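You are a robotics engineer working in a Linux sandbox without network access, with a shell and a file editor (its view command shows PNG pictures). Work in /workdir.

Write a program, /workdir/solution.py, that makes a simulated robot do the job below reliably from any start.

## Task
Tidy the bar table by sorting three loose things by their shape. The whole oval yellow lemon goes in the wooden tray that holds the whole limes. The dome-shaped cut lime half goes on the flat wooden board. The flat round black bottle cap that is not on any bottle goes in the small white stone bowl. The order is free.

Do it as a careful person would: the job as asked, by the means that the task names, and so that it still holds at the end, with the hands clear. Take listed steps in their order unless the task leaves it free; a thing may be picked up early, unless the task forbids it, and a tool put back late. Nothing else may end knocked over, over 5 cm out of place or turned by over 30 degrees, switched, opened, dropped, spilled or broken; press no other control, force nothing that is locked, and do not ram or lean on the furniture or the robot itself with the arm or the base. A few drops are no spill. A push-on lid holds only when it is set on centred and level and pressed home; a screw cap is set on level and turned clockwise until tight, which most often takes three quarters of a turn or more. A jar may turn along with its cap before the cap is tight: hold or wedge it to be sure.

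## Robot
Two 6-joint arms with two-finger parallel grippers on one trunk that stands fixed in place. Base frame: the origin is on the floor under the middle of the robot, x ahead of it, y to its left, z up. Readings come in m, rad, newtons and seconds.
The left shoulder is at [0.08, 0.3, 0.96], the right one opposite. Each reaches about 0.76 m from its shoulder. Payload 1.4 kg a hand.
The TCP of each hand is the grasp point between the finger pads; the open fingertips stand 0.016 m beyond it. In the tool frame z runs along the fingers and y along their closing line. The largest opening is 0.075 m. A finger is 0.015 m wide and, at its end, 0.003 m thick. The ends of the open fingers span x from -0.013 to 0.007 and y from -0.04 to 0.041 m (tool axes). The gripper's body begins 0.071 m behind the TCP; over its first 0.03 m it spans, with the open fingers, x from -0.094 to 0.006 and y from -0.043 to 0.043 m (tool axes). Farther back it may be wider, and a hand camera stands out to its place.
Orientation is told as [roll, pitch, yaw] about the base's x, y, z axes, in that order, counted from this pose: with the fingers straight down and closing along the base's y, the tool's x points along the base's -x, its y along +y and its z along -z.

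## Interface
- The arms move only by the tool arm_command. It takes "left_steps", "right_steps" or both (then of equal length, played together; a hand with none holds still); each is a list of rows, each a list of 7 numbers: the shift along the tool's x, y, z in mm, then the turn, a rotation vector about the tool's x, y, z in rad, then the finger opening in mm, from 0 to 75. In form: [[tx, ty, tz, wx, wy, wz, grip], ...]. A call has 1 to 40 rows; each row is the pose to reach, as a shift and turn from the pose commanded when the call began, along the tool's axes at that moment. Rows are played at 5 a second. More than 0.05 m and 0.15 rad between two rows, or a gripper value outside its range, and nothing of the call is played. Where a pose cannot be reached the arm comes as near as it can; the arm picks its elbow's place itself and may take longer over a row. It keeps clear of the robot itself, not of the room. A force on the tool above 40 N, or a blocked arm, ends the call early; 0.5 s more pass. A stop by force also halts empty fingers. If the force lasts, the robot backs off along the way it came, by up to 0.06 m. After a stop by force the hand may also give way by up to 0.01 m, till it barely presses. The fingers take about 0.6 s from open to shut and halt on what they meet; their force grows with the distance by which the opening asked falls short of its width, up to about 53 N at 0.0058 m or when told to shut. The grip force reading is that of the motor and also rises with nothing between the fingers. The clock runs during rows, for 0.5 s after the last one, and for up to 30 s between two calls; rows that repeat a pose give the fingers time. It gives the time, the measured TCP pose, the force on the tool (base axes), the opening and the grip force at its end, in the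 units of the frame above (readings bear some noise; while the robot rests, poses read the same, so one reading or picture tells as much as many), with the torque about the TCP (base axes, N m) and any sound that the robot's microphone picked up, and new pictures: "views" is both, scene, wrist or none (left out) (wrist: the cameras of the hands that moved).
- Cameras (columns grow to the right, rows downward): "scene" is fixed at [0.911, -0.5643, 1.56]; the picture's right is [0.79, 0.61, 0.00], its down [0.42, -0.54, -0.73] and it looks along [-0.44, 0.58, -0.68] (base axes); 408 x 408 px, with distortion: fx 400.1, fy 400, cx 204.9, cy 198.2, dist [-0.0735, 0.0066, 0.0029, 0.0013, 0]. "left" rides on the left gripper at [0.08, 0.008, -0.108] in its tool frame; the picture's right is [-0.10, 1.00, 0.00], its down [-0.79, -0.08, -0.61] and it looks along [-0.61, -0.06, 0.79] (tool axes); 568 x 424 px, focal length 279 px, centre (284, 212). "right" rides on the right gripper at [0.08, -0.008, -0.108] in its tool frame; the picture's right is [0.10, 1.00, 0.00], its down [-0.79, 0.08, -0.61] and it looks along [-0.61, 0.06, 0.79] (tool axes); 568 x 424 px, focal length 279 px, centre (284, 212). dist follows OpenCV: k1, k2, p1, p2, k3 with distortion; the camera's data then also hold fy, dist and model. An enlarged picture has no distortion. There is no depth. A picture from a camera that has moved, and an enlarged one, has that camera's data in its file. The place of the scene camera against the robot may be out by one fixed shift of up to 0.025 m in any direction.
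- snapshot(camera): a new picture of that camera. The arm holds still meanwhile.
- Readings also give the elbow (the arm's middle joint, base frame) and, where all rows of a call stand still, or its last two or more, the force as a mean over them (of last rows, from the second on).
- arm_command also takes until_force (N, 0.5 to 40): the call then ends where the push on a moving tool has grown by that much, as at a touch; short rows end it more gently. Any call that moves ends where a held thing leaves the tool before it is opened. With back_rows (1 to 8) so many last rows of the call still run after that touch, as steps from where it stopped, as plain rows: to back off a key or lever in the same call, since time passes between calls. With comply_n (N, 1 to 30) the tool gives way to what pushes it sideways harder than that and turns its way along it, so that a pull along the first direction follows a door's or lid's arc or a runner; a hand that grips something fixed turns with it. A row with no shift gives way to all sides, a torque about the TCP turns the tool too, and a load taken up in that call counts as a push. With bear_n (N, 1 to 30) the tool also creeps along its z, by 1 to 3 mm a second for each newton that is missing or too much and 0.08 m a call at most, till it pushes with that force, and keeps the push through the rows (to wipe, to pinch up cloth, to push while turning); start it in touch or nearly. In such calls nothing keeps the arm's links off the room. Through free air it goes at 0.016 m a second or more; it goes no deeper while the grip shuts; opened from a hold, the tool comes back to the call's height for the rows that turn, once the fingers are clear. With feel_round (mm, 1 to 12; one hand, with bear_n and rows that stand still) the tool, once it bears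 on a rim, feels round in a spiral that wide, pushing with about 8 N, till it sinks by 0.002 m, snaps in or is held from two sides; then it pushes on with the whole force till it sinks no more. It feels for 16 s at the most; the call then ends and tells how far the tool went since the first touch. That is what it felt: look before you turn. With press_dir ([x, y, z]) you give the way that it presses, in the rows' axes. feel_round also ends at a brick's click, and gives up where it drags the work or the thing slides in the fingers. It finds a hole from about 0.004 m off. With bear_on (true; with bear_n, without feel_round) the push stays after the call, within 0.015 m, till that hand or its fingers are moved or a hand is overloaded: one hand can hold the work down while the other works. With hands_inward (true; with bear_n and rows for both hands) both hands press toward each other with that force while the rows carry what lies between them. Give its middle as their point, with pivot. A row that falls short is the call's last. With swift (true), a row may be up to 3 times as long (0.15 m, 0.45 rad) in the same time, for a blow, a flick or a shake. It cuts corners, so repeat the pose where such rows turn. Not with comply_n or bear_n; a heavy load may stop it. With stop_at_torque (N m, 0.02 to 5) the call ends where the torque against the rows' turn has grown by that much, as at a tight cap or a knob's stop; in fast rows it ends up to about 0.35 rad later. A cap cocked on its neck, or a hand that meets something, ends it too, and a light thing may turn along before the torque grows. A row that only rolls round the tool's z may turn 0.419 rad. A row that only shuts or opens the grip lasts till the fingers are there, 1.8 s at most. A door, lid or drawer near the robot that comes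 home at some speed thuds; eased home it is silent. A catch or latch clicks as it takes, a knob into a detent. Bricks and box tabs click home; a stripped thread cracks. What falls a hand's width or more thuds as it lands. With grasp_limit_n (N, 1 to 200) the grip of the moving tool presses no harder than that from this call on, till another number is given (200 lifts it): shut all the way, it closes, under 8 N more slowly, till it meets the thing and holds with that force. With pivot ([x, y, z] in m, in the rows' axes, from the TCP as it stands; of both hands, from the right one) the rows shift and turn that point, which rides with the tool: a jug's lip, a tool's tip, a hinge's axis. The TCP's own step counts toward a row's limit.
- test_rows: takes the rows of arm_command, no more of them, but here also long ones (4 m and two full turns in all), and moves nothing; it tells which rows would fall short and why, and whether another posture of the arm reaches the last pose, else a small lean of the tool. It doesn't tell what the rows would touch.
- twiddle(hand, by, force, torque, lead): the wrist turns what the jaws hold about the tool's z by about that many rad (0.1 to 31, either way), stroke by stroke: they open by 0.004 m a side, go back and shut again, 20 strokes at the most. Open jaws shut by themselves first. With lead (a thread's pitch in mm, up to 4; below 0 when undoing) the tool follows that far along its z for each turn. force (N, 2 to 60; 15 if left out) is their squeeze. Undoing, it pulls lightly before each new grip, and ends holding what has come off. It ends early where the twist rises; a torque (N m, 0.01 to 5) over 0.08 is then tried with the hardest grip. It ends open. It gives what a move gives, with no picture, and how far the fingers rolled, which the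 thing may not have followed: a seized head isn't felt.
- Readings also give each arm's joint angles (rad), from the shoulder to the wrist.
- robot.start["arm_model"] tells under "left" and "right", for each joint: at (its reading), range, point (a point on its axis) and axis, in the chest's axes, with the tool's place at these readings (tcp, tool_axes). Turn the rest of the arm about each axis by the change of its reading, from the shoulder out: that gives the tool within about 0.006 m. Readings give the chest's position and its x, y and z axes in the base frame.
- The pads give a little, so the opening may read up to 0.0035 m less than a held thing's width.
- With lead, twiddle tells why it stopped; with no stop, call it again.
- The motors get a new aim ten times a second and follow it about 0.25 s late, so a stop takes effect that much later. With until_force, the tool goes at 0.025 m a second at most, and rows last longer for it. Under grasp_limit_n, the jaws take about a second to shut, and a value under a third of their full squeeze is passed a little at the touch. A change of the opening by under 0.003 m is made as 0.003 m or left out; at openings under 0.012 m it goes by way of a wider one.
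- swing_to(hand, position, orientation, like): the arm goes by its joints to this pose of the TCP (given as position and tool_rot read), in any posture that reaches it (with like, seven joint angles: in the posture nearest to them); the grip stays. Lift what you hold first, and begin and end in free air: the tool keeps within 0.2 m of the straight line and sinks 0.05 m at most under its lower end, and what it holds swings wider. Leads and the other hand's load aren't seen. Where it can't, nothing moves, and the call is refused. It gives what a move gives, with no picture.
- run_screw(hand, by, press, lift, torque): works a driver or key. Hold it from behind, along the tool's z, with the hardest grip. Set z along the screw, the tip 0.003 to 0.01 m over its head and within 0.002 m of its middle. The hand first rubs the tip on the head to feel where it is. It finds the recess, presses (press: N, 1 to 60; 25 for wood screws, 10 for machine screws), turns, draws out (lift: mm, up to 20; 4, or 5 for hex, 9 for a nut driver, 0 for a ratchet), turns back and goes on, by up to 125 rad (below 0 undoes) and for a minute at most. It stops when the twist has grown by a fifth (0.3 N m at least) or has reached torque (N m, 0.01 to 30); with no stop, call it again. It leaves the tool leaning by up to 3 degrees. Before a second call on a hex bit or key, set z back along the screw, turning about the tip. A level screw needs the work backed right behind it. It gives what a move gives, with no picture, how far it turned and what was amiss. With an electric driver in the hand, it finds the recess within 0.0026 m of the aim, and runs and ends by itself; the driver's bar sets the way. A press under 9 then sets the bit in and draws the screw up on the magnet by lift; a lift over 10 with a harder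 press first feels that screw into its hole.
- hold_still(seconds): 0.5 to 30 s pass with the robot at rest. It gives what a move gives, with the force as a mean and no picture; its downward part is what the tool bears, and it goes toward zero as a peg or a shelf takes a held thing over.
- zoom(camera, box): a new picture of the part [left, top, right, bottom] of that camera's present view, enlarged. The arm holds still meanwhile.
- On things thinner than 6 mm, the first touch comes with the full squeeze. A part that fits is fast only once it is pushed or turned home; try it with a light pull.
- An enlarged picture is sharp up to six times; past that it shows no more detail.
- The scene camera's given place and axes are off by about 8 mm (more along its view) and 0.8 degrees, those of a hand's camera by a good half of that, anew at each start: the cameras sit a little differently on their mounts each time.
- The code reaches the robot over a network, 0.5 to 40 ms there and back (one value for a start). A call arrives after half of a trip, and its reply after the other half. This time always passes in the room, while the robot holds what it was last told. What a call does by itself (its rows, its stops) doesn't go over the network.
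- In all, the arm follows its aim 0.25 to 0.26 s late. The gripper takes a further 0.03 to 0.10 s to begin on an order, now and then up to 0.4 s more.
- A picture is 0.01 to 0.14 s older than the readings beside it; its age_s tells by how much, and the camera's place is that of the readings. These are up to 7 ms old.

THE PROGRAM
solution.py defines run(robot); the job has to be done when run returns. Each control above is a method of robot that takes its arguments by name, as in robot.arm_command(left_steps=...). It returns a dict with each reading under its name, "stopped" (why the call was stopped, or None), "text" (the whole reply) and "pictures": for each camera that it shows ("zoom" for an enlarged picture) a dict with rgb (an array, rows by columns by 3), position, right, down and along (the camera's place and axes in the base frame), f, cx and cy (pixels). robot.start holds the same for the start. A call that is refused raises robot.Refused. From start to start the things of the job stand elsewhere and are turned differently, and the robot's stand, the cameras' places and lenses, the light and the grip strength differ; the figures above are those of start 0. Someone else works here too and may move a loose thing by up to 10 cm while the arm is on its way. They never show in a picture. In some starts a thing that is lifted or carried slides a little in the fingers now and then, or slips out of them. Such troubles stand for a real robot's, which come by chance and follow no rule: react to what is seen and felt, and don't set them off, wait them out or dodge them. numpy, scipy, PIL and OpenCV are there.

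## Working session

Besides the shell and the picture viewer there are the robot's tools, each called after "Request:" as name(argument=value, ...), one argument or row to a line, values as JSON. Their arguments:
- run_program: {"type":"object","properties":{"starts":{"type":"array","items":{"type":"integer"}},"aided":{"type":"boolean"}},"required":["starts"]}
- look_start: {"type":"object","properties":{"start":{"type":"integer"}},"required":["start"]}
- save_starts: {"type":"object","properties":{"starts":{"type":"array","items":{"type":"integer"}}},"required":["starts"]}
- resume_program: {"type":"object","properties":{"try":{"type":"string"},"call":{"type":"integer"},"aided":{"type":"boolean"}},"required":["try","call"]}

Start 0 reads:
t: 0.0
left_position: [0.399, 0.3017, 0.8854]
left_tool_rot: [0.003, -0.009, -0.003]
left_force: [0.1, 0.6, 1.2]
left_moment: [0.0, -0.03, -0.02]
left_width: 0.0749
left_gripper_force: 0.2
left_joint angles: [-0.002, 0.464, 0.0, 1.627, 1.04, 1.574, -0.005]
left_elbow: [0.198, 0.3, 1.196]
right_position: [0.3981, -0.302, 0.8844]
right_tool_rot: [0.002, -0.004, -0.002]
right_force: [-0.4, -0.2, -0.3]
right_moment: [0.02, -0.02, 0.0]
right_width: 0.0749
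right_gripper_force: 0.1
right_joint angles: [-0.005, 0.468, 0.0, 1.628, 1.042, 1.569, -0.005]
right_elbow: [0.199, -0.3011, 1.196]
chest position: [0.0, 0.0001, 0.9599]
chest axes: [[1.0, 0.0, 0.0], [0.0, 1.0, 0.0], [0.0, 0.0, 1.0]]
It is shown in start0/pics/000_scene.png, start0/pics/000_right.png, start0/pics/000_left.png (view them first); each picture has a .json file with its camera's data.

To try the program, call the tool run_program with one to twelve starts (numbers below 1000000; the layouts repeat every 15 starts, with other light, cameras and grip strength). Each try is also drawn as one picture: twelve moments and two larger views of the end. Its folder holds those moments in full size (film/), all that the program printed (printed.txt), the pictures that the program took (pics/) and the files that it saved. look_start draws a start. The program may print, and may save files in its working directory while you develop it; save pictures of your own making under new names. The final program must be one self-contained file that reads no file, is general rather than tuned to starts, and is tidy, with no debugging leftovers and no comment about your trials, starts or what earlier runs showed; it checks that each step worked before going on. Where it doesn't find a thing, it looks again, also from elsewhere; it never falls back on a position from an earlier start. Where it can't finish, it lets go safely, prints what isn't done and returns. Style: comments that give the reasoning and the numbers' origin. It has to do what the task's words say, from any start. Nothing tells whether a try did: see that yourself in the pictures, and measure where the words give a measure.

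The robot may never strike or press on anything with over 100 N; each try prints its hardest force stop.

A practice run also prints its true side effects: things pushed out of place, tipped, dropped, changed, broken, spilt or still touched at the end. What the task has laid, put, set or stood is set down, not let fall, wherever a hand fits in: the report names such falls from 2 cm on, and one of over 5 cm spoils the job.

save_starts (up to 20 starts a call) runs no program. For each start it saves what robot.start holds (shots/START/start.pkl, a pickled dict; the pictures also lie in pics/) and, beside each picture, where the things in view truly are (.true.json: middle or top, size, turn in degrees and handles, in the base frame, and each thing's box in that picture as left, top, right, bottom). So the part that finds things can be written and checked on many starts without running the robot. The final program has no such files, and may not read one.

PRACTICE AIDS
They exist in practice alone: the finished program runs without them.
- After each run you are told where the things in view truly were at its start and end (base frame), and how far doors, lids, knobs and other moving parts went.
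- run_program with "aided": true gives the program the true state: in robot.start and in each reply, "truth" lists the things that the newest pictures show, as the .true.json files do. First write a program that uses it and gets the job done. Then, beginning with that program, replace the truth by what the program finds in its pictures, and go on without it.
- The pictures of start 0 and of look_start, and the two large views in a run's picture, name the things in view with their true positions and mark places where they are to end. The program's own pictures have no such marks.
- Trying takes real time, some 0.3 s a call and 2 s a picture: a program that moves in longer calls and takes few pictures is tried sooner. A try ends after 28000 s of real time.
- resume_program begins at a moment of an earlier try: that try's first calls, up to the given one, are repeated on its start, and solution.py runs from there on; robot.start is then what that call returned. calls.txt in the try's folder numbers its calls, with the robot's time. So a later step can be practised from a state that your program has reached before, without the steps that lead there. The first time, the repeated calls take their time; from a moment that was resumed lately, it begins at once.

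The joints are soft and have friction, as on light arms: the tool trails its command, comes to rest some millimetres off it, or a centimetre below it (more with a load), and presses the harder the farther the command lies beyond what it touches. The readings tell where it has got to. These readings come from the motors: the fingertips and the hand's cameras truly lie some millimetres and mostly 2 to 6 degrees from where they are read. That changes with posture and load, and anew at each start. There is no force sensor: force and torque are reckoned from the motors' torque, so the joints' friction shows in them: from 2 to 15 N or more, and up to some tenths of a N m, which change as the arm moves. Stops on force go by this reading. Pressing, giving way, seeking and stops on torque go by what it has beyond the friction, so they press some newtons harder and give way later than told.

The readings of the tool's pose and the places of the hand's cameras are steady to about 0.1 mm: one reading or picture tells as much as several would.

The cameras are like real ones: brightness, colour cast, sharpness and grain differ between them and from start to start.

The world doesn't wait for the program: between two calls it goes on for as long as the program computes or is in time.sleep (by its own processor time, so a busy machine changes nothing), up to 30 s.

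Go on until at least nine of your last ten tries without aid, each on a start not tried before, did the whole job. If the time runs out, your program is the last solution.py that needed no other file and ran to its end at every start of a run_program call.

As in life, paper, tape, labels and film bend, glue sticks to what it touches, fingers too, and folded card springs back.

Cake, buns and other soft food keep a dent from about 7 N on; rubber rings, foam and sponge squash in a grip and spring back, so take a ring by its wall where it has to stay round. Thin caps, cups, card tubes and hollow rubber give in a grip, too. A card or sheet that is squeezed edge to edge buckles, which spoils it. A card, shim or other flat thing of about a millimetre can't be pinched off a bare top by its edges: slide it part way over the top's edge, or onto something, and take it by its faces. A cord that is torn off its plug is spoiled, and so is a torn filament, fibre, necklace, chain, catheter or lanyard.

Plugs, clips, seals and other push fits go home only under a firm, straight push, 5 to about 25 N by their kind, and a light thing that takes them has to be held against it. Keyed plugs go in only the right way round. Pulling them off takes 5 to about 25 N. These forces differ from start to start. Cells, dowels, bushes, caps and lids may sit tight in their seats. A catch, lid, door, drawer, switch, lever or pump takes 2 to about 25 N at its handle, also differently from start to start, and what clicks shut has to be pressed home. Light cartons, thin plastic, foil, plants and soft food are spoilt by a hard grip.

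```bash
cd /workdir; ls -laR . | head -50; cat start0/pics/*.json; nproc; python3 -c "import numpy, scipy, cv2, PIL; print(numpy.__version__, scipy.__version__, cv2.__version__, PIL.__version__)"; python3 --version
```

```text
.:
total 16
drwxr-xr-x  4 agent agent 4096 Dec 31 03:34 .
drwxr-xr-x 22 root  root  4096 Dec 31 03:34 ..
drwxr-xr-x  2 agent agent 4096 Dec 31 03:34 pics
drwxr-xr-x  3 agent agent 4096 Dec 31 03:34 start0

./pics:
total 8
drwxr-xr-x 2 agent agent 4096 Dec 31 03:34 .
drwxr-xr-x 4 agent agent 4096 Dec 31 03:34 ..

./start0:
total 12
drwxr-xr-x 3 agent agent 4096 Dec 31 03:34 .
drwxr-xr-x 4 agent agent 4096 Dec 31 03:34 ..
drwxr-xr-x 2 agent agent 4096 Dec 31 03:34 pics

./start0/pics:
total 988
drwxr-xr-x 2 agent agent   4096 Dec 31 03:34 .
drwxr-xr-x 3 agent agent   4096 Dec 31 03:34 ..
-rw-r--r-- 1 agent agent    197 Jan  1  1970 000_left.json
-rw-r--r-- 1 agent agent 357827 Jan  1  1970 000_left.png
-rw-r--r-- 1 agent agent    198 Jan  1  1970 000_right.json
-rw-r--r-- 1 agent agent 324184 Jan  1  1970 000_right.png
-rw-r--r-- 1 agent agent    273 Jan  1  1970 000_scene.json
-rw-r--r-- 1 agent agent 302727 Jan  1  1970 000_scene.png
{"position": [0.3184, 0.3093, 0.9917], "right": [0.0998, 0.995, 0.0047], "down": [0.781, -0.0813, 0.6191], "along": [0.6165, -0.0581, -0.7853], "f": 279.4, "cx": 284.0, "cy": 212.0, "age_s": 0.036}{"position": [0.3178, -0.3104, 0.9926], "right": [-0.0978, 0.9952, 0.0007], "down": [0.785, 0.0767, 0.6147], "along": [0.6117, 0.0607, -0.7888], "f": 279.4, "cx": 284.0, "cy": 212.0, "age_s": 0.024}{"position": [0.911, -0.5643, 1.56], "right": [0.7923, 0.6101, 0.0], "down": [0.4175, -0.5422, -0.7292], "along": [-0.4449, 0.5778, -0.6843], "f": 400.1, "cx": 204.9, "cy": 198.2, "fy": 400.0, "dist": [-0.0735, 0.0066, 0.0029, 0.0013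, 0], "model": "radial", "age_s": 0.049}2
2.3.5 1.16.1 4.12.0 12.3.0
Python 3.13.15
```

View /workdir/start0/pics/000_scene.png

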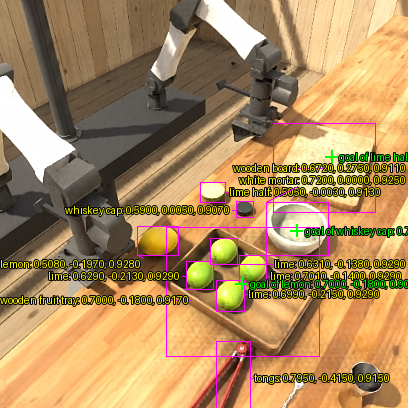

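View /workdir/start0/pics/000_right.png

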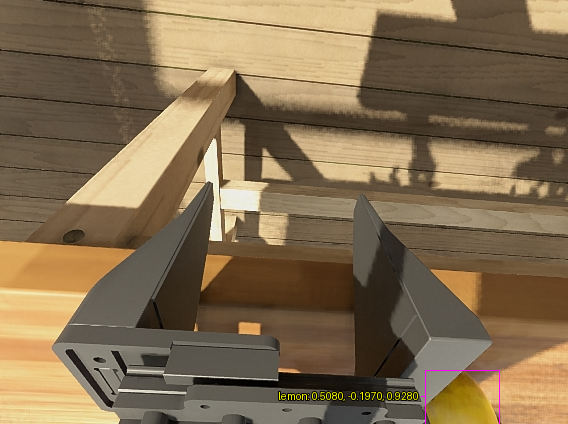

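View /workdir/start0/pics/000_left.png

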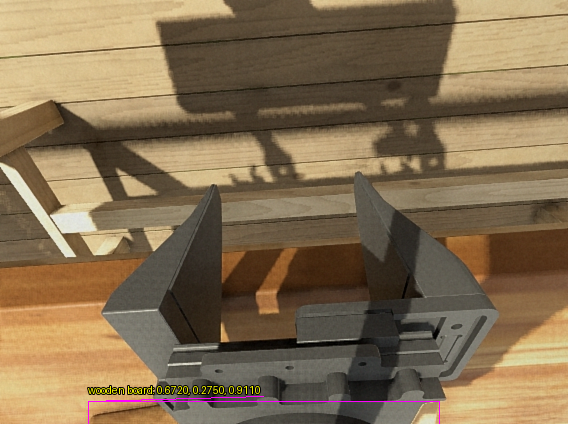

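Request:
save_starts(
  starts=[0,1,2,3,4,5,6,7,8,9,10,11,12,13,14,15,16,17,18,19],
)

```text
shots/0: start.pkl, pics/000_scene.true.json, pics/000_right.true.json, pics/000_left.true.json
shots/1: start.pkl, pics/000_scene.true.json, pics/000_right.true.json, pics/000_left.true.json
shots/2: start.pkl, pics/000_scene.true.json, pics/000_right.true.json, pics/000_left.true.json
shots/3: start.pkl, pics/000_scene.true.json, pics/000_right.true.json, pics/000_left.true.json
shots/4: start.pkl, pics/000_scene.true.json, pics/000_right.true.json, pics/000_left.true.json
shots/5: start.pkl, pics/000_scene.true.json, pics/000_right.true.json, pics/000_left.true.json
shots/6: start.pkl, pics/000_scene.true.json, pics/000_right.true.json, pics/000_left.true.json
shots/7: start.pkl, pics/000_scene.true.json, pics/000_right.true.json, pics/000_left.true.json
shots/8: start.pkl, pics/000_scene.true.json, pics/000_right.true.json, pics/000_left.true.json
shots/9: start.pkl, pics/000_scene.true.json, pics/000_right.true.json, pics/000_left.true.json
shots/10: start.pkl, pics/000_scene.true.json, pics/000_right.true.json, pics/000_left.true.json
shots/11: start.pkl, pics/000_scene.true.json, pics/000_right.true.json, pics/000_left.true.json
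shots/12: start.pkl, pics/000_scene.true.json, pics/000_right.true.json, pics/000_left.true.json
shots/13: start.pkl, pics/000_scene.true.json, pics/000_right.true.json, pics/000_left.true.json
shots/14: start.pkl, pics/000_scene.true.json, pics/000_right.true.json, pics/000_left.true.json
shots/15: start.pkl, pics/000_scene.true.json, pics/000_right.true.json, pics/000_left.true.json
shots/16: start.pkl, pics/000_scene.true.json, pics/000_right.true.json, pics/000_left.true.json
shots/17: start.pkl, pics/000_scene.true.json, pics/000_right.true.json, pics/000_left.true.json
shots/18: start.pkl, pics/000_scene.true.json, pics/000_right.true.json, pics/000_left.true.json
shots/19: start.pkl, pics/000_scene.true.json, pics/000_right.true.json, pics/000_left.true.json
```

```bash
cd /workdir; ls shots/0 shots/0/pics; cat shots/0/pics/000_scene.true.json; echo; python3 -c "
import pickle
s=pickle.load(open('shots/0/start.pkl','rb'))
for k,v in s.items():
    if k=='pictures':
        for c,p in v.items(): print(c,{a:(b.shape if a=='rgb' else b) for a,b in p.items()})
    else: print(k,':',v)
"
```

```text
shots/0:
pics
start.pkl

shots/0/pics:
000_left.json
000_left.png
000_left.true.json
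000_right.json
000_right.png
000_right.true.json
000_scene.json
000_scene.png
000_scene.true.json
{"time_s": 0.0, "things": [{"name": "lemon", "centre": [0.508, -0.197, 0.928], "size": [0.085, 0.058, 0.056], "yaw": 44.0, "tilt": 0, "foot_top_z": [0.9, 0.956], "box": [137, 226, 178, 255]}, {"name": "wooden fruit tray", "centre": [0.7, -0.18, 0.917], "size": [0.24, 0.17, 0.035], "yaw": 0.0, "tilt": 0, "foot_top_z": [0.9, 0.935], "box": [166, 227, 319, 356]}, {"name": "lime half", "centre": [0.505, -0.003, 0.913], "size": [0.058, 0.058, 0.026], "yaw": 86.0, "tilt": 0, "foot_top_z": [0.9, 0.926], "box": [200, 182, 225, 202]}, {"name": "wooden board", "centre": [0.672, 0.275, 0.911], "size": [0.3, 0.2, 0.022], "yaw": 101.0, "tilt": 0, "foot_top_z": [0.9, 0.922], "box": [273, 123, 375, 212]}, {"name": "whiskey cap", "centre": [0.59, 0.005, 0.907], "size": [0.038, 0.038, 0.014], "yaw": -70.0, "tilt": 0, "foot_top_z": [0.9, 0.914], "box": [236, 201, 253, 217]}, {"name": "white mortar", "centre": [0.72, 0.0, 0.925], "size": [0.125, 0.125, 0.049], "yaw": -90.0, "tilt": 0, "foot_top_z": [0.9, 0.949], "box": [266, 202, 328, 255]}, {"name": "lime", "centre": [0.629, -0.213, 0.929], "size": [0.059, 0.048, 0.046], "yaw": -82.0, "tilt": 0, "foot_top_z": [0.906, 0.952], "box": [186, 261, 213, 289]}, {"name": "lime", "centre": [0.631, -0.138, 0.929], "size": [0.059, 0.048, 0.046], "yaw": -92.0, "tilt": 0, "foot_top_z": [0.906, 0.952], "box": [210, 238, 237, 264]}, {"name": "lime", "centre": [0.699, -0.215, 0.929], "size": [0.059, 0.048, 0.046], "yaw": -82.0, "tilt": 0, "foot_top_z": [0.906, 0.952], "box": [216, 280, 244, 311]}, {"name": "lime", "centre": [0.701, -0.14, 0.929], "size": [0.059, 0.048, 0.046], "yaw": -92.0, "tilt": 0, "foot_top_z": [0.906, 0.952], "box": [239, 255, 266, 283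]}, {"name": "tongs", "centre": [0.795, -0.415, 0.915], "size": [0.269, 0.045, 0.03], "yaw": -86.0, "tilt": 0, "foot_top_z": [0.9, 0.93], "handles": [[0.778, -0.384, 0.915]], "box": [216, 341, 250, 414]}]}
stopped : None
text : t: 0.0
left_position: [0.399, 0.3017, 0.8854]
left_tool_rot: [0.003, -0.009, -0.003]
left_force: [0.1, 0.6, 1.2]
left_moment: [0.0, -0.03, -0.02]
left_width: 0.0749
left_gripper_force: 0.2
left_joint angles: [-0.002, 0.464, 0.0, 1.627, 1.04, 1.574, -0.005]
left_elbow: [0.198, 0.3, 1.196]
right_position: [0.3981, -0.302, 0.8844]
right_tool_rot: [0.002, -0.004, -0.002]
right_force: [-0.4, -0.2, -0.3]
right_moment: [0.02, -0.02, 0.0]
right_width: 0.0749
right_gripper_force: 0.1
right_joint angles: [-0.005, 0.468, 0.0, 1.628, 1.042, 1.569, -0.005]
right_elbow: [0.199, -0.3011, 1.196]
chest position: [0.0, 0.0001, 0.9599]
chest axes: [[1.0, 0.0, 0.0], [0.0, 1.0, 0.0], [0.0, 0.0, 1.0]]
t : 0.0
left_position : [0.399, 0.3017, 0.8854]
left_tool_rot : [0.003, -0.009, -0.003]
left_force : [0.1, 0.6, 1.2]
left_moment : [0.0, -0.03, -0.02]
left_width : 0.0749
left_gripper_force : 0.2
left_joint angles : [-0.002, 0.464, 0.0, 1.627, 1.04, 1.574, -0.005]
left_elbow : [0.198, 0.3, 1.196]
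right_position : [0.3981, -0.302, 0.8844]
right_tool_rot : [0.002, -0.004, -0.002]
right_force : [-0.4, -0.2, -0.3]
right_moment : [0.02, -0.02, 0.0]
right_width : 0.0749
right_gripper_force : 0.1
right_joint angles : [-0.005, 0.468, 0.0, 1.628, 1.042, 1.569, -0.005]
right_elbow : [0.199, -0.3011, 1.196]
chest position : [0.0, 0.0001, 0.9599]
chest axes : [[1.0, 0.0, 0.0], [0.0, 1.0, 0.0], [0.0, 0.0, 1.0]]
scene {'position': array([ 0.911 , -0.5643,  1.56  ]), 'right': array([0.7923, 0.6101, 0.    ]), 'down': array([ 0.4175, -0.5422, -0.7292]), 'along': array([-0.4449,  0.5778, -0.6843]), 'f': 400.1, 'cx': 204.9, 'cy': 198.2, 'fy': 400.0, 'dist': array([-0.0735,  0.0066,  0.0029,  0.0013,  0.    ]), 'model': 'radial', 'age_s': 0.049, 'rgb': (408, 408, 3)}
right {'position': array([ 0.3178, -0.3104,  0.9926]), 'right': array([-9.780e-02,  9.952e-01,  7.000e-04]), 'down': array([0.785 , 0.0767, 0.6147]), 'along': array([ 0.6117,  0.0607, -0.7888]), 'f': 279.4, 'cx': 284.0, 'cy': 212.0, 'age_s': 0.024, 'rgb': (424, 568, 3)}
left {'position': array([0.3184, 0.3093, 0.9917]), 'right': array([0.0998, 0.995 , 0.0047]), 'down': array([ 0.781 , -0.0813,  0.6191]), 'along': array([ 0.6165, -0.0581, -0.7853]), 'f': 279.4, 'cx': 284.0, 'cy': 212.0, 'age_s': 0.036, 'rgb': (424, 568, 3)}
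arm_model : {'left': {'at': [-0.00227, 0.46496, 0.0, 1.627, 1.04057, 1.57499, -0.00593], 'range': [[-2.58309, 3.01942], [-1.53589, 2.05949], [0.0, 0.0], [0.03491, 3.05433], [-1.53589, 1.53589], [0.03491, 3.10669], [-2.05949, 2.05949]], 'point': [[0.06, 0.3, -0.0409], [0.08, 0.3, 0.0], [0.08, 0.3, 0.0], [0.1984, 0.3003, 0.236], [0.4407, 0.3009, 0.166], [0.4809, 0.301, 0.0924], [0.4417, 0.301, 0.0567]], 'axis': [[0.0, 0.0, -1.0], [-0.0023, 1.0, 0.0], [0.0, 0.0, 0.0], [-0.0023, 1.0, 0.0], [-0.0023, 1.0, 0.0], [1.0, 0.0023, 0.0091], [-0.0091, -0.0042, 1.0]], 'slides': [False, False, False, False, False, False, False], 'tcp': [0.3989, 0.3018, -0.0747], 'tool_axes': [[-1.0, 0.0036, -0.0091], [0.0036, 1.0, 0.0043], [0.0091, 0.0042, -1.0]]}, 'right': {'at': [-0.00559, 0.46757, 0.0, 1.62804, 1.04283, 1.5694, -0.00454], 'range': [[-2.58309, 3.01942], [-1.53589, 2.05949], [0.0, 0.0], [0.03491, 3.05433], [-1.53589, 1.53589], [0.03491, 3.10669], [-2.05949, 2.05949]], 'point': [[0.06, -0.3, -0.0409], [0.08, -0.3001, 0.0], [0.08, -0.3001, 0.0], [0.199, -0.3008, 0.2357], [0.4411, -0.3021, 0.1649], [0.4808, -0.3024, 0.091], [0.4414, -0.3021, 0.0556]], 'axis': [[0.0, 0.0, 1.0], [0.0056, 1.0, 0.0], [0.0, 0.0, 0.0], [0.0056, 1.0, 0.0], [0.0056, 1.0, 0.0], [-1.0, 0.0056, -0.0032], [0.0033, 0.0014, -1.0]], 'slides': [False, False, False, False, False, False, False], 'tcp': [0.3979, -0.3018, -0.0756], 'tool_axes': [[-1.0, 0.001, -0.0033], [0.001, 1.0, 0.0014], [0.0033, 0.0014, -1.0]]}}
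```

```bash
cd /workdir; mkdir -p dev; cat > dev/show.py <<'E'
import pickle,json,numpy as np,cv2
ims=[]
for i in range(20):
    s=pickle.load(open(f'shots/{i}/start.pkl','rb'))
    p=s['pictures']['scene']
    im=cv2.cvtColor(p['rgb'],cv2.COLOR_RGB2BGR).copy()
    im=cv2.resize(im,(612,612),interpolation=cv2.INTER_CUBIC)
    cv2.putText(im,str(i),(5,25),0,1,(0,0,255),2)
    ims.append(im)
    t=json.load(open(f'shots/{i}/pics/000_scene.true.json'))
    print('==',i,p['rgb'].shape,p['position'],p['along'],p['f'],s['left_position'],s['right_position'],s['chest position'])
    for th in t['things']:
        print('   ',th['name'],th['centre'],th['size'],th['yaw'],th['tilt'],th['foot_top_z'])
for k in range(0,20,6):
    sub=ims[k:k+6]
    while len(sub)<6: sub.append(np.zeros_like(ims[0]))
    cv2.imwrite(f'dev/m{k//6}.png',np.vstack([np.hstack(sub[:3]),np.hstack(sub[3:])]))
E
python3 dev/show.py
```

```text
== 0 (408, 408, 3) [ 0.911  -0.5643  1.56  ] [-0.4449  0.5778 -0.6843] 400.1 [0.399, 0.3017, 0.8854] [0.3981, -0.302, 0.8844] [0.0, 0.0001, 0.9599]
    lemon [0.508, -0.197, 0.928] [0.085, 0.058, 0.056] 44.0 0 [0.9, 0.956]
    wooden fruit tray [0.7, -0.18, 0.917] [0.24, 0.17, 0.035] 0.0 0 [0.9, 0.935]
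    lime half [0.505, -0.003, 0.913] [0.058, 0.058, 0.026] 86.0 0 [0.9, 0.926]
    wooden board [0.672, 0.275, 0.911] [0.3, 0.2, 0.022] 101.0 0 [0.9, 0.922]
    whiskey cap [0.59, 0.005, 0.907] [0.038, 0.038, 0.014] -70.0 0 [0.9, 0.914]
    white mortar [0.72, 0.0, 0.925] [0.125, 0.125, 0.049] -90.0 0 [0.9, 0.949]
    lime [0.629, -0.213, 0.929] [0.059, 0.048, 0.046] -82.0 0 [0.906, 0.952]
    lime [0.631, -0.138, 0.929] [0.059, 0.048, 0.046] -92.0 0 [0.906, 0.952]
    lime [0.699, -0.215, 0.929] [0.059, 0.048, 0.046] -82.0 0 [0.906, 0.952]
    lime [0.701, -0.14, 0.929] [0.059, 0.048, 0.046] -92.0 0 [0.906, 0.952]
    tongs [0.795, -0.415, 0.915] [0.269, 0.045, 0.03] -86.0 0 [0.9, 0.93]
== 1 (408, 408, 3) [ 0.9114 -0.3574  1.7162] [-0.4202  0.4151 -0.8069] 394.0 [0.3067, 0.3007, 0.8848] [0.3062, -0.3023, 0.8843] [-0.0001, 0.0001, 0.96]
    lemon [0.457, -0.045, 0.928] [0.085, 0.058, 0.056] 139.0 0 [0.9, 0.956]
    wooden fruit tray [0.65, -0.13, 0.917] [0.24, 0.17, 0.035] 0.0 0 [0.9, 0.935]
    lime half [0.441, 0.18, 0.913] [0.058, 0.058, 0.026] 30.0 0 [0.9, 0.926]
    wooden board [0.639, 0.313, 0.911] [0.3, 0.2, 0.022] 96.0 0 [0.9, 0.922]
    whiskey cap [0.54, 0.055, 0.907] [0.038, 0.038, 0.014] -70.0 0 [0.9, 0.914]
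    white mortar [0.67, 0.05, 0.925] [0.125, 0.125, 0.049] -90.0 0 [0.9, 0.949]
    lime [0.579, -0.163, 0.929] [0.059, 0.048, 0.046] -82.0 0 [0.906, 0.952]
    lime [0.581, -0.088, 0.929] [0.059, 0.048, 0.046] -92.0 0 [0.906, 0.952]
    lime [0.649, -0.165, 0.929] [0.059, 0.048, 0.046] -82.0 0 [0.906, 0.952]
    lime [0.651, -0.09, 0.929] [0.059, 0.048, 0.046] -92.0 0 [0.906, 0.952]
    tongs [0.745, -0.365, 0.915] [0.269, 0.045, 0.03] -86.0 0 [0.9, 0.93]
== 2 (408, 408, 3) [ 0.7946 -0.6373  1.5914] [-0.2846  0.6544 -0.7006] 412.9 [0.3991, 0.2998, 0.8856] [0.3059, -0.3004, 0.8844] [-0.0002, -0.0001, 0.96]
    lemon [0.496, -0.067, 0.928] [0.085, 0.058, 0.056] 3.0 0 [0.9, 0.956]
    wooden fruit tray [0.574, -0.225, 0.917] [0.24, 0.17, 0.035] -165.0 0 [0.9, 0.935]
    lime half [0.494, 0.131, 0.913] [0.058, 0.058, 0.026] -44.0 0 [0.9, 0.926]
    wooden board [0.71, 0.2, 0.911] [0.3, 0.2, 0.022] 0.0 0 [0.9, 0.922]
    whiskey cap [0.59, 0.005, 0.907] [0.038, 0.038, 0.014] -70.0 0 [0.9, 0.914]
    white mortar [0.735, 0.011, 0.925] [0.125, 0.125, 0.049] -164.0 0 [0.9, 0.949]
    lime [0.583, -0.264, 0.929] [0.059, 0.048, 0.046] 103.0 0 [0.906, 0.952]
    lime [0.566, -0.191, 0.929] [0.059, 0.048, 0.046] 113.0 0 [0.906, 0.952]
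    lime [0.651, -0.248, 0.929] [0.059, 0.048, 0.046] 103.0 0 [0.906, 0.952]
    lime [0.634, -0.175, 0.929] [0.059, 0.048, 0.046] 113.0 0 [0.906, 0.952]
== 3 (408, 408, 3) [1.0779 0.2516 1.7542] [-0.6515 -0.166  -0.7402] 373.2 [0.306, 0.3026, 0.8846] [0.3063, -0.2991, 0.8843] [-0.0001, -0.0, 0.96]
    lemon [0.464, -0.132, 0.928] [0.085, 0.058, 0.056] 123.0 0 [0.9, 0.956]
    wooden fruit tray [0.65, -0.13, 0.917] [0.24, 0.17, 0.035] 0.0 0 [0.9, 0.935]
    lime half [0.456, 0.045, 0.913] [0.058, 0.058, 0.026] 130.0 0 [0.9, 0.926]
    wooden board [0.557, 0.357, 0.911] [0.3, 0.2, 0.022] -99.0 0 [0.9, 0.922]
    whiskey cap [0.54, 0.055, 0.907] [0.038, 0.038, 0.014] -70.0 0 [0.9, 0.914]
    white mortar [0.692, 0.04, 0.925] [0.125, 0.125, 0.049] 100.0 0 [0.9, 0.949]
    lime [0.579, -0.163, 0.929] [0.059, 0.048, 0.046] -82.0 0 [0.906, 0.952]
    lime [0.581, -0.088, 0.929] [0.059, 0.048, 0.046] -92.0 0 [0.906, 0.952]
    lime [0.649, -0.165, 0.929] [0.059, 0.048, 0.046] -82.0 0 [0.906, 0.952]
    lime [0.651, -0.09, 0.929] [0.059, 0.048, 0.046] -92.0 0 [0.906, 0.952]
    tongs [0.745, -0.365, 0.915] [0.269, 0.045, 0.03] -86.0 0 [0.9, 0.93]
== 4 (408, 408, 3) [0.9956 0.3044 1.7038] [-0.485  -0.3854 -0.785 ] 397.2 [0.3977, 0.3021, 0.8852] [0.3964, -0.2975, 0.8843] [-0.0001, 0.0001, 0.96]
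    lemon [0.512, -0.165, 0.928] [0.085, 0.058, 0.056] 66.0 0 [0.9, 0.956]
    wooden fruit tray [0.7, -0.18, 0.917] [0.24, 0.17, 0.035] 0.0 0 [0.9, 0.935]
    lime half [0.495, 0.114, 0.913] [0.058, 0.058, 0.026] -156.0 0 [0.9, 0.926]
    wooden board [0.71, 0.2, 0.911] [0.3, 0.2, 0.022] 0.0 0 [0.9, 0.922]
    whiskey cap [0.59, 0.005, 0.907] [0.038, 0.038, 0.014] -70.0 0 [0.9, 0.914]
    white mortar [0.746, 0.003, 0.925] [0.125, 0.125, 0.049] 180.0 0 [0.9, 0.949]
    lime [0.629, -0.213, 0.929] [0.059, 0.048, 0.046] -82.0 0 [0.906, 0.952]
    lime [0.631, -0.138, 0.929] [0.059, 0.048, 0.046] -92.0 0 [0.906, 0.952]
    lime [0.699, -0.215, 0.929] [0.059, 0.048, 0.046] -82.0 0 [0.906, 0.952]
    lime [0.701, -0.14, 0.929] [0.059, 0.048, 0.046] -92.0 0 [0.906, 0.952]
    tongs [0.795, -0.415, 0.915] [0.269, 0.045, 0.03] -86.0 0 [0.9, 0.93]
== 5 (408, 408, 3) [ 0.9317 -0.5826  1.569 ] [-0.4548  0.5698 -0.6844] 402.0 [0.3059, 0.2986, 0.8853] [0.3063, -0.3002, 0.8844] [-0.0002, 0.0, 0.9598]
    lemon [0.463, -0.055, 0.928] [0.085, 0.058, 0.056] 99.0 0 [0.9, 0.956]
    wooden fruit tray [0.556, -0.291, 0.917] [0.24, 0.17, 0.035] -9.0 0 [0.9, 0.935]
    lime half [0.455, 0.092, 0.913] [0.058, 0.058, 0.026] 111.0 0 [0.9, 0.926]
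    wooden board [0.654, 0.228, 0.911] [0.3, 0.2, 0.022] 95.0 0 [0.9, 0.922]
    whiskey cap [0.54, -0.045, 0.907] [0.038, 0.038, 0.014] -70.0 0 [0.9, 0.914]
    white mortar [0.702, -0.033, 0.925] [0.125, 0.125, 0.049] -174.0 0 [0.9, 0.949]
    lime [0.481, -0.312, 0.929] [0.059, 0.048, 0.046] -91.0 0 [0.906, 0.952]
    lime [0.495, -0.239, 0.929] [0.059, 0.048, 0.046] -101.0 0 [0.906, 0.952]
    lime [0.55, -0.325, 0.929] [0.059, 0.048, 0.046] -91.0 0 [0.906, 0.952]
    lime [0.563, -0.252, 0.929] [0.059, 0.048, 0.046] -101.0 0 [0.906, 0.952]
== 6 (408, 408, 3) [0.6777 0.5899 1.7779] [-0.181  -0.5326 -0.8268] 446.2 [0.3025, 0.2999, 0.888] [0.3052, -0.2992, 0.8838] [-0.0001, -0.0003, 0.9601]
    lemon [0.469, -0.042, 0.928] [0.085, 0.058, 0.056] -124.0 0 [0.9, 0.956]
    wooden fruit tray [0.65, -0.13, 0.917] [0.24, 0.17, 0.035] 0.0 0 [0.9, 0.935]
    lime half [0.446, 0.127, 0.913] [0.058, 0.058, 0.026] 89.0 0 [0.9, 0.926]
    wooden board [0.567, 0.313, 0.911] [0.3, 0.2, 0.022] 168.0 0 [0.9, 0.922]
    whiskey cap [0.54, 0.055, 0.907] [0.038, 0.038, 0.014] -70.0 0 [0.9, 0.914]
    white mortar [0.743, 0.065, 0.925] [0.125, 0.125, 0.049] -54.0 0 [0.9, 0.949]
    lime [0.579, -0.163, 0.929] [0.059, 0.048, 0.046] -82.0 0 [0.906, 0.952]
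    lime [0.581, -0.088, 0.929] [0.059, 0.048, 0.046] -92.0 0 [0.906, 0.952]
    lime [0.649, -0.165, 0.929] [0.059, 0.048, 0.046] -82.0 0 [0.906, 0.952]
    lime [0.651, -0.09, 0.929] [0.059, 0.048, 0.046] -92.0 0 [0.906, 0.952]
    tongs [0.745, -0.365, 0.915] [0.269, 0.045, 0.03] -86.0 0 [0.9, 0.93]
== 7 (408, 408, 3) [ 0.1786 -0.4728  1.6942] [ 0.385   0.481  -0.7877] 354.0 [0.3979, 0.2972, 0.8848] [0.3059, -0.2999, 0.8845] [0.0, -0.0001, 0.96]
    lemon [0.492, -0.077, 0.928] [0.085, 0.058, 0.056] 38.0 0 [0.9, 0.956]
    wooden fruit tray [0.608, -0.264, 0.917] [0.24, 0.17, 0.035] -17.0 0 [0.9, 0.935]
    lime half [0.494, 0.139, 0.913] [0.058, 0.058, 0.026] -127.0 0 [0.9, 0.926]
    wooden board [0.704, 0.215, 0.911] [0.3, 0.2, 0.022] 3.0 0 [0.9, 0.922]
    whiskey cap [0.59, 0.005, 0.907] [0.038, 0.038, 0.014] -70.0 0 [0.9, 0.914]
    white mortar [0.696, 0.017, 0.925] [0.125, 0.125, 0.049] -174.0 0 [0.9, 0.949]
    lime [0.53, -0.275, 0.929] [0.059, 0.048, 0.046] -99.0 0 [0.906, 0.952]
    lime [0.555, -0.204, 0.929] [0.059, 0.048, 0.046] -109.0 0 [0.906, 0.952]
    lime [0.597, -0.297, 0.929] [0.059, 0.048, 0.046] -99.0 0 [0.906, 0.952]
    lime [0.621, -0.226, 0.929] [0.059, 0.048, 0.046] -109.0 0 [0.906, 0.952]
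== 8 (408, 408, 3) [ 0.1143 -0.3712  1.7614] [ 0.445   0.386  -0.8081] 395.9 [0.3061, 0.3021, 0.8848] [0.3056, -0.3024, 0.8843] [-0.0001, -0.0002, 0.96]
    lemon [0.442, -0.227, 0.928] [0.085, 0.058, 0.056] -36.0 0 [0.9, 0.956]
    wooden fruit tray [0.65, -0.23, 0.917] [0.24, 0.17, 0.035] 0.0 0 [0.9, 0.935]
    lime half [0.461, -0.083, 0.913] [0.058, 0.058, 0.026] 173.0 0 [0.9, 0.926]
    wooden board [0.594, 0.237, 0.911] [0.3, 0.2, 0.022] -177.0 0 [0.9, 0.922]
    whiskey cap [0.54, -0.045, 0.907] [0.038, 0.038, 0.014] -70.0 0 [0.9, 0.914]
    white mortar [0.714, -0.045, 0.925] [0.125, 0.125, 0.049] -110.0 0 [0.9, 0.949]
    lime [0.579, -0.263, 0.929] [0.059, 0.048, 0.046] -82.0 0 [0.906, 0.952]
    lime [0.581, -0.188, 0.929] [0.059, 0.048, 0.046] -92.0 0 [0.906, 0.952]
    lime [0.649, -0.265, 0.929] [0.059, 0.048, 0.046] -82.0 0 [0.906, 0.952]
    lime [0.651, -0.19, 0.929] [0.059, 0.048, 0.046] -92.0 0 [0.906, 0.952]
== 9 (408, 408, 3) [ 0.261  -0.5852  1.571 ] [ 0.3284  0.6586 -0.677 ] 366.0 [0.3977, 0.2985, 0.8865] [0.3976, -0.3003, 0.8853] [0.0001, 0.0, 0.9599]
    lemon [0.493, -0.021, 0.928] [0.085, 0.058, 0.056] 157.0 0 [0.9, 0.956]
    wooden fruit tray [0.7, -0.18, 0.917] [0.24, 0.17, 0.035] 0.0 0 [0.9, 0.935]
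    lime half [0.498, 0.09, 0.913] [0.058, 0.058, 0.026] 11.0 0 [0.9, 0.926]
    wooden board [0.717, 0.26, 0.911] [0.3, 0.2, 0.022] -180.0 0 [0.9, 0.922]
    whiskey cap [0.59, 0.005, 0.907] [0.038, 0.038, 0.014] -70.0 0 [0.9, 0.914]
    white mortar [0.755, -0.002, 0.925] [0.125, 0.125, 0.049] -179.0 0 [0.9, 0.949]
    lime [0.629, -0.213, 0.929] [0.059, 0.048, 0.046] -82.0 0 [0.906, 0.952]
    lime [0.631, -0.138, 0.929] [0.059, 0.048, 0.046] -92.0 0 [0.906, 0.952]
    lime [0.699, -0.215, 0.929] [0.059, 0.048, 0.046] -82.0 0 [0.906, 0.952]
    lime [0.701, -0.14, 0.929] [0.059, 0.048, 0.046] -92.0 0 [0.906, 0.952]
    tongs [0.795, -0.415, 0.915] [0.269, 0.045, 0.03] -86.0 0 [0.9, 0.93]
== 10 (408, 408, 3) [0.536  0.4634 1.798 ] [-0.1158 -0.5721 -0.812 ] 458.1 [0.3082, 0.3021, 0.8841] [0.291, -0.3759, 0.884] [-0.0001, 0.0001, 0.96]
    lemon [0.414, -0.262, 0.928] [0.085, 0.058, 0.056] -131.0 0 [0.9, 0.956]
    wooden fruit tray [0.642, -0.261, 0.917] [0.24, 0.17, 0.035] 1.0 0 [0.9, 0.935]
    lime half [0.383, -0.1, 0.913] [0.058, 0.058, 0.026] -42.0 0 [0.9, 0.926]
    wooden board [0.537, 0.17, 0.911] [0.3, 0.2, 0.022] 9.0 0 [0.9, 0.922]
    whiskey cap [0.49, -0.095, 0.907] [0.038, 0.038, 0.014] -70.0 0 [0.9, 0.914]
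    white mortar [0.629, -0.068, 0.925] [0.125, 0.125, 0.049] -158.0 0 [0.9, 0.949]
    lime [0.571, -0.294, 0.929] [0.059, 0.048, 0.046] -81.0 0 [0.906, 0.952]
    lime [0.573, -0.219, 0.929] [0.059, 0.048, 0.046] -91.0 0 [0.906, 0.952]
    lime [0.641, -0.296, 0.929] [0.059, 0.048, 0.046] -81.0 0 [0.906, 0.952]
    lime [0.643, -0.221, 0.929] [0.059, 0.048, 0.046] -91.0 0 [0.906, 0.952]
    tongs [0.695, -0.515, 0.915] [0.269, 0.045, 0.03] -86.0 0 [0.9, 0.93]
== 11 (408, 408, 3) [0.0814 0.4706 1.7211] [ 0.4038 -0.4821 -0.7775] 378.2 [0.3044, 0.3019, 0.8848] [0.3066, -0.3002, 0.8843] [-0.0001, -0.0001, 0.96]
    lemon [0.454, -0.179, 0.928] [0.085, 0.058, 0.056] 103.0 0 [0.9, 0.956]
    wooden fruit tray [0.65, -0.18, 0.917] [0.24, 0.17, 0.035] 0.0 0 [0.9, 0.935]
    lime half [0.431, 0.044, 0.913] [0.058, 0.058, 0.026] -102.0 0 [0.9, 0.926]
    wooden board [0.625, 0.284, 0.911] [0.3, 0.2, 0.022] 2.0 0 [0.9, 0.922]
    whiskey cap [0.54, 0.005, 0.907] [0.038, 0.038, 0.014] -70.0 0 [0.9, 0.914]
    white mortar [0.698, 0.001, 0.925] [0.125, 0.125, 0.049] 84.0 0 [0.9, 0.949]
    lime [0.579, -0.213, 0.929] [0.059, 0.048, 0.046] -82.0 0 [0.906, 0.952]
    lime [0.581, -0.138, 0.929] [0.059, 0.048, 0.046] -92.0 0 [0.906, 0.952]
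    lime [0.649, -0.215, 0.929] [0.059, 0.048, 0.046] -82.0 0 [0.906, 0.952]
    lime [0.651, -0.14, 0.929] [0.059, 0.048, 0.046] -92.0 0 [0.906, 0.952]
== 12 (408, 408, 3) [ 0.5247 -0.5843  1.7389] [-0.0691  0.5469 -0.8344] 351.4 [0.3076, 0.2992, 0.8852] [0.2928, -0.3769, 0.8841] [0.0002, -0.0, 0.9599]
    lemon [0.418, -0.273, 0.928] [0.085, 0.058, 0.056] -93.0 0 [0.9, 0.956]
    wooden fruit tray [0.6, -0.28, 0.917] [0.24, 0.17, 0.035] 0.0 0 [0.9, 0.935]
    lime half [0.397, -0.071, 0.913] [0.058, 0.058, 0.026] -162.0 0 [0.9, 0.926]
    wooden board [0.578, 0.103, 0.911] [0.3, 0.2, 0.022] -174.0 0 [0.9, 0.922]
    whiskey cap [0.49, -0.095, 0.907] [0.038, 0.038, 0.014] -70.0 0 [0.9, 0.914]
    white mortar [0.755, -0.105, 0.925] [0.125, 0.125, 0.049] 14.0 0 [0.9, 0.949]
    lime [0.529, -0.313, 0.929] [0.059, 0.048, 0.046] -82.0 0 [0.906, 0.952]
    lime [0.531, -0.238, 0.929] [0.059, 0.048, 0.046] -92.0 0 [0.906, 0.952]
    lime [0.599, -0.315, 0.929] [0.059, 0.048, 0.046] -82.0 0 [0.906, 0.952]
    lime [0.601, -0.24, 0.929] [0.059, 0.048, 0.046] -92.0 0 [0.906, 0.952]
    tongs [0.695, -0.515, 0.915] [0.269, 0.045, 0.03] -86.0 0 [0.9, 0.93]
== 13 (408, 408, 3) [0.7914 0.577  1.6266] [-0.3871 -0.6166 -0.6856] 412.2 [0.3058, 0.2996, 0.8853] [0.3054, -0.3017, 0.8844] [-0.0, 0.0002, 0.96]
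    lemon [0.409, -0.2, 0.928] [0.085, 0.058, 0.056] 70.0 0 [0.9, 0.956]
    wooden fruit tray [0.6, -0.18, 0.917] [0.24, 0.17, 0.035] 0.0 0 [0.9, 0.935]
    lime half [0.404, 0.152, 0.913] [0.058, 0.058, 0.026] -168.0 0 [0.9, 0.926]
    wooden board [0.673, 0.223, 0.911] [0.3, 0.2, 0.022] -6.0 0 [0.9, 0.922]
    whiskey cap [0.49, 0.005, 0.907] [0.038, 0.038, 0.014] -70.0 0 [0.9, 0.914]
    white mortar [0.676, 0.003, 0.925] [0.125, 0.125, 0.049] -120.0 0 [0.9, 0.949]
    lime [0.529, -0.213, 0.929] [0.059, 0.048, 0.046] -82.0 0 [0.906, 0.952]
    lime [0.531, -0.138, 0.929] [0.059, 0.048, 0.046] -92.0 0 [0.906, 0.952]
    lime [0.599, -0.215, 0.929] [0.059, 0.048, 0.046] -82.0 0 [0.906, 0.952]
    lime [0.601, -0.14, 0.929] [0.059, 0.048, 0.046] -92.0 0 [0.906, 0.952]
    tongs [0.695, -0.415, 0.915] [0.269, 0.045, 0.03] -86.0 0 [0.9, 0.93]
== 14 (408, 408, 3) [0.1787 0.5244 1.7615] [ 0.294  -0.4907 -0.8202] 406.0 [0.3033, 0.2988, 0.8883] [0.3075, -0.3024, 0.8845] [-0.0, -0.0001, 0.9601]
    lemon [0.469, -0.106, 0.928] [0.085, 0.058, 0.056] -74.0 0 [0.9, 0.956]
    wooden fruit tray [0.65, -0.13, 0.917] [0.24, 0.17, 0.035] 0.0 0 [0.9, 0.935]
    lime half [0.455, 0.093, 0.913] [0.058, 0.058, 0.026] 116.0 0 [0.9, 0.926]
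    wooden board [0.601, 0.321, 0.911] [0.3, 0.2, 0.022] -172.0 0 [0.9, 0.922]
    whiskey cap [0.54, 0.055, 0.907] [0.038, 0.038, 0.014] -70.0 0 [0.9, 0.914]
    white mortar [0.729, 0.051, 0.925] [0.125, 0.125, 0.049] 24.0 0 [0.9, 0.949]
    lime [0.579, -0.163, 0.929] [0.059, 0.048, 0.046] -82.0 0 [0.906, 0.952]
    lime [0.581, -0.088, 0.929] [0.059, 0.048, 0.046] -92.0 0 [0.906, 0.952]
    lime [0.649, -0.165, 0.929] [0.059, 0.048, 0.046] -82.0 0 [0.906, 0.952]
    lime [0.651, -0.09, 0.929] [0.059, 0.048, 0.046] -92.0 0 [0.906, 0.952]
    tongs [0.745, -0.365, 0.915] [0.269, 0.045, 0.03] -86.0 0 [0.9, 0.93]
== 15 (408, 408, 3) [0.9663 0.4755 1.7349] [-0.4314 -0.4918 -0.7563] 424.0 [0.3985, 0.3031, 0.8857] [0.3982, -0.2972, 0.8847] [0.0, -0.0001, 0.9599]
    lemon [0.508, -0.197, 0.928] [0.085, 0.058, 0.056] 44.0 0 [0.9, 0.956]
    wooden fruit tray [0.7, -0.18, 0.917] [0.24, 0.17, 0.035] 0.0 0 [0.9, 0.935]
    lime half [0.505, -0.003, 0.913] [0.058, 0.058, 0.026] 86.0 0 [0.9, 0.926]
    wooden board [0.672, 0.275, 0.911] [0.3, 0.2, 0.022] 101.0 0 [0.9, 0.922]
    whiskey cap [0.59, 0.005, 0.907] [0.038, 0.038, 0.014] -70.0 0 [0.9, 0.914]
    white mortar [0.72, 0.0, 0.925] [0.125, 0.125, 0.049] -90.0 0 [0.9, 0.949]
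    lime [0.629, -0.213, 0.929] [0.059, 0.048, 0.046] -82.0 0 [0.906, 0.952]
    lime [0.631, -0.138, 0.929] [0.059, 0.048, 0.046] -92.0 0 [0.906, 0.952]
    lime [0.699, -0.215, 0.929] [0.059, 0.048, 0.046] -82.0 0 [0.906, 0.952]
    lime [0.701, -0.14, 0.929] [0.059, 0.048, 0.046] -92.0 0 [0.906, 0.952]
    tongs [0.795, -0.415, 0.915] [0.269, 0.045, 0.03] -86.0 0 [0.9, 0.93]
== 16 (408, 408, 3) [ 0.8615 -0.4655  1.6611] [-0.3939  0.5152 -0.7612] 410.4 [0.307, 0.2974, 0.8848] [0.3065, -0.3022, 0.8844] [-0.0, 0.0001, 0.96]
    lemon [0.457, -0.045, 0.928] [0.085, 0.058, 0.056] 139.0 0 [0.9, 0.956]
    wooden fruit tray [0.65, -0.13, 0.917] [0.24, 0.17, 0.035] 0.0 0 [0.9, 0.935]
    lime half [0.441, 0.18, 0.913] [0.058, 0.058, 0.026] 30.0 0 [0.9, 0.926]
    wooden board [0.639, 0.313, 0.911] [0.3, 0.2, 0.022] 96.0 0 [0.9, 0.922]
    whiskey cap [0.54, 0.055, 0.907] [0.038, 0.038, 0.014] -70.0 0 [0.9, 0.914]
    white mortar [0.67, 0.05, 0.925] [0.125, 0.125, 0.049] -90.0 0 [0.9, 0.949]
    lime [0.579, -0.163, 0.929] [0.059, 0.048, 0.046] -82.0 0 [0.906, 0.952]
    lime [0.581, -0.088, 0.929] [0.059, 0.048, 0.046] -92.0 0 [0.906, 0.952]
    lime [0.649, -0.165, 0.929] [0.059, 0.048, 0.046] -82.0 0 [0.906, 0.952]
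    lime [0.651, -0.09, 0.929] [0.059, 0.048, 0.046] -92.0 0 [0.906, 0.952]
    tongs [0.745, -0.365, 0.915] [0.269, 0.045, 0.03] -86.0 0 [0.9, 0.93]
== 17 (408, 408, 3) [ 1.2271 -0.107   1.571 ] [-0.7633  0.0902 -0.6397] 423.0 [0.3985, 0.3029, 0.8854] [0.3055, -0.3002, 0.8845] [-0.0, -0.0001, 0.9599]
    lemon [0.496, -0.067, 0.928] [0.085, 0.058, 0.056] 3.0 0 [0.9, 0.956]
    wooden fruit tray [0.574, -0.225, 0.917] [0.24, 0.17, 0.035] -165.0 0 [0.9, 0.935]
    lime half [0.494, 0.131, 0.913] [0.058, 0.058, 0.026] -44.0 0 [0.9, 0.926]
    wooden board [0.71, 0.2, 0.911] [0.3, 0.2, 0.022] 0.0 0 [0.9, 0.922]
    whiskey cap [0.59, 0.005, 0.907] [0.038, 0.038, 0.014] -70.0 0 [0.9, 0.914]
    white mortar [0.735, 0.011, 0.925] [0.125, 0.125, 0.049] -164.0 0 [0.9, 0.949]
    lime [0.583, -0.264, 0.929] [0.059, 0.048, 0.046] 103.0 0 [0.906, 0.952]
    lime [0.566, -0.191, 0.929] [0.059, 0.048, 0.046] 113.0 0 [0.906, 0.952]
    lime [0.651, -0.248, 0.929] [0.059, 0.048, 0.046] 103.0 0 [0.906, 0.952]
    lime [0.634, -0.175, 0.929] [0.059, 0.048, 0.046] 113.0 0 [0.906, 0.952]
== 18 (408, 408, 3) [0.8523 0.7343 1.6281] [-0.3726 -0.655  -0.6574] 434.1 [0.306, 0.2999, 0.8848] [0.3063, -0.3021, 0.8847] [0.0001, 0.0001, 0.9599]
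    lemon [0.464, -0.132, 0.928] [0.085, 0.058, 0.056] 123.0 0 [0.9, 0.956]
    wooden fruit tray [0.65, -0.13, 0.917] [0.24, 0.17, 0.035] 0.0 0 [0.9, 0.935]
    lime half [0.456, 0.045, 0.913] [0.058, 0.058, 0.026] 130.0 0 [0.9, 0.926]
    wooden board [0.557, 0.357, 0.911] [0.3, 0.2, 0.022] -99.0 0 [0.9, 0.922]
    whiskey cap [0.54, 0.055, 0.907] [0.038, 0.038, 0.014] -70.0 0 [0.9, 0.914]
    white mortar [0.692, 0.04, 0.925] [0.125, 0.125, 0.049] 100.0 0 [0.9, 0.949]
    lime [0.579, -0.163, 0.929] [0.059, 0.048, 0.046] -82.0 0 [0.906, 0.952]
    lime [0.581, -0.088, 0.929] [0.059, 0.048, 0.046] -92.0 0 [0.906, 0.952]
    lime [0.649, -0.165, 0.929] [0.059, 0.048, 0.046] -82.0 0 [0.906, 0.952]
    lime [0.651, -0.09, 0.929] [0.059, 0.048, 0.046] -92.0 0 [0.906, 0.952]
    tongs [0.745, -0.365, 0.915] [0.269, 0.045, 0.03] -86.0 0 [0.9, 0.93]
== 19 (408, 408, 3) [ 1.0704 -0.3797  1.5907] [-0.5675  0.4123 -0.7127] 390.2 [0.3976, 0.301, 0.8857] [0.3964, -0.3033, 0.8843] [-0.0001, -0.0001, 0.9598]
    lemon [0.512, -0.165, 0.928] [0.085, 0.058, 0.056] 66.0 0 [0.9, 0.956]
    wooden fruit tray [0.7, -0.18, 0.917] [0.24, 0.17, 0.035] 0.0 0 [0.9, 0.935]
    lime half [0.495, 0.114, 0.913] [0.058, 0.058, 0.026] -156.0 0 [0.9, 0.926]
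    wooden board [0.71, 0.2, 0.911] [0.3, 0.2, 0.022] 0.0 0 [0.9, 0.922]
    whiskey cap [0.59, 0.005, 0.907] [0.038, 0.038, 0.014] -70.0 0 [0.9, 0.914]
    white mortar [0.746, 0.003, 0.925] [0.125, 0.125, 0.049] 180.0 0 [0.9, 0.949]
    lime [0.629, -0.213, 0.929] [0.059, 0.048, 0.046] -82.0 0 [0.906, 0.952]
    lime [0.631, -0.138, 0.929] [0.059, 0.048, 0.046] -92.0 0 [0.906, 0.952]
    lime [0.699, -0.215, 0.929] [0.059, 0.048, 0.046] -82.0 0 [0.906, 0.952]
    lime [0.701, -0.14, 0.929] [0.059, 0.048, 0.046] -92.0 0 [0.906, 0.952]
    tongs [0.795, -0.415, 0.915] [0.269, 0.045, 0.03] -86.0 0 [0.9, 0.93]
```

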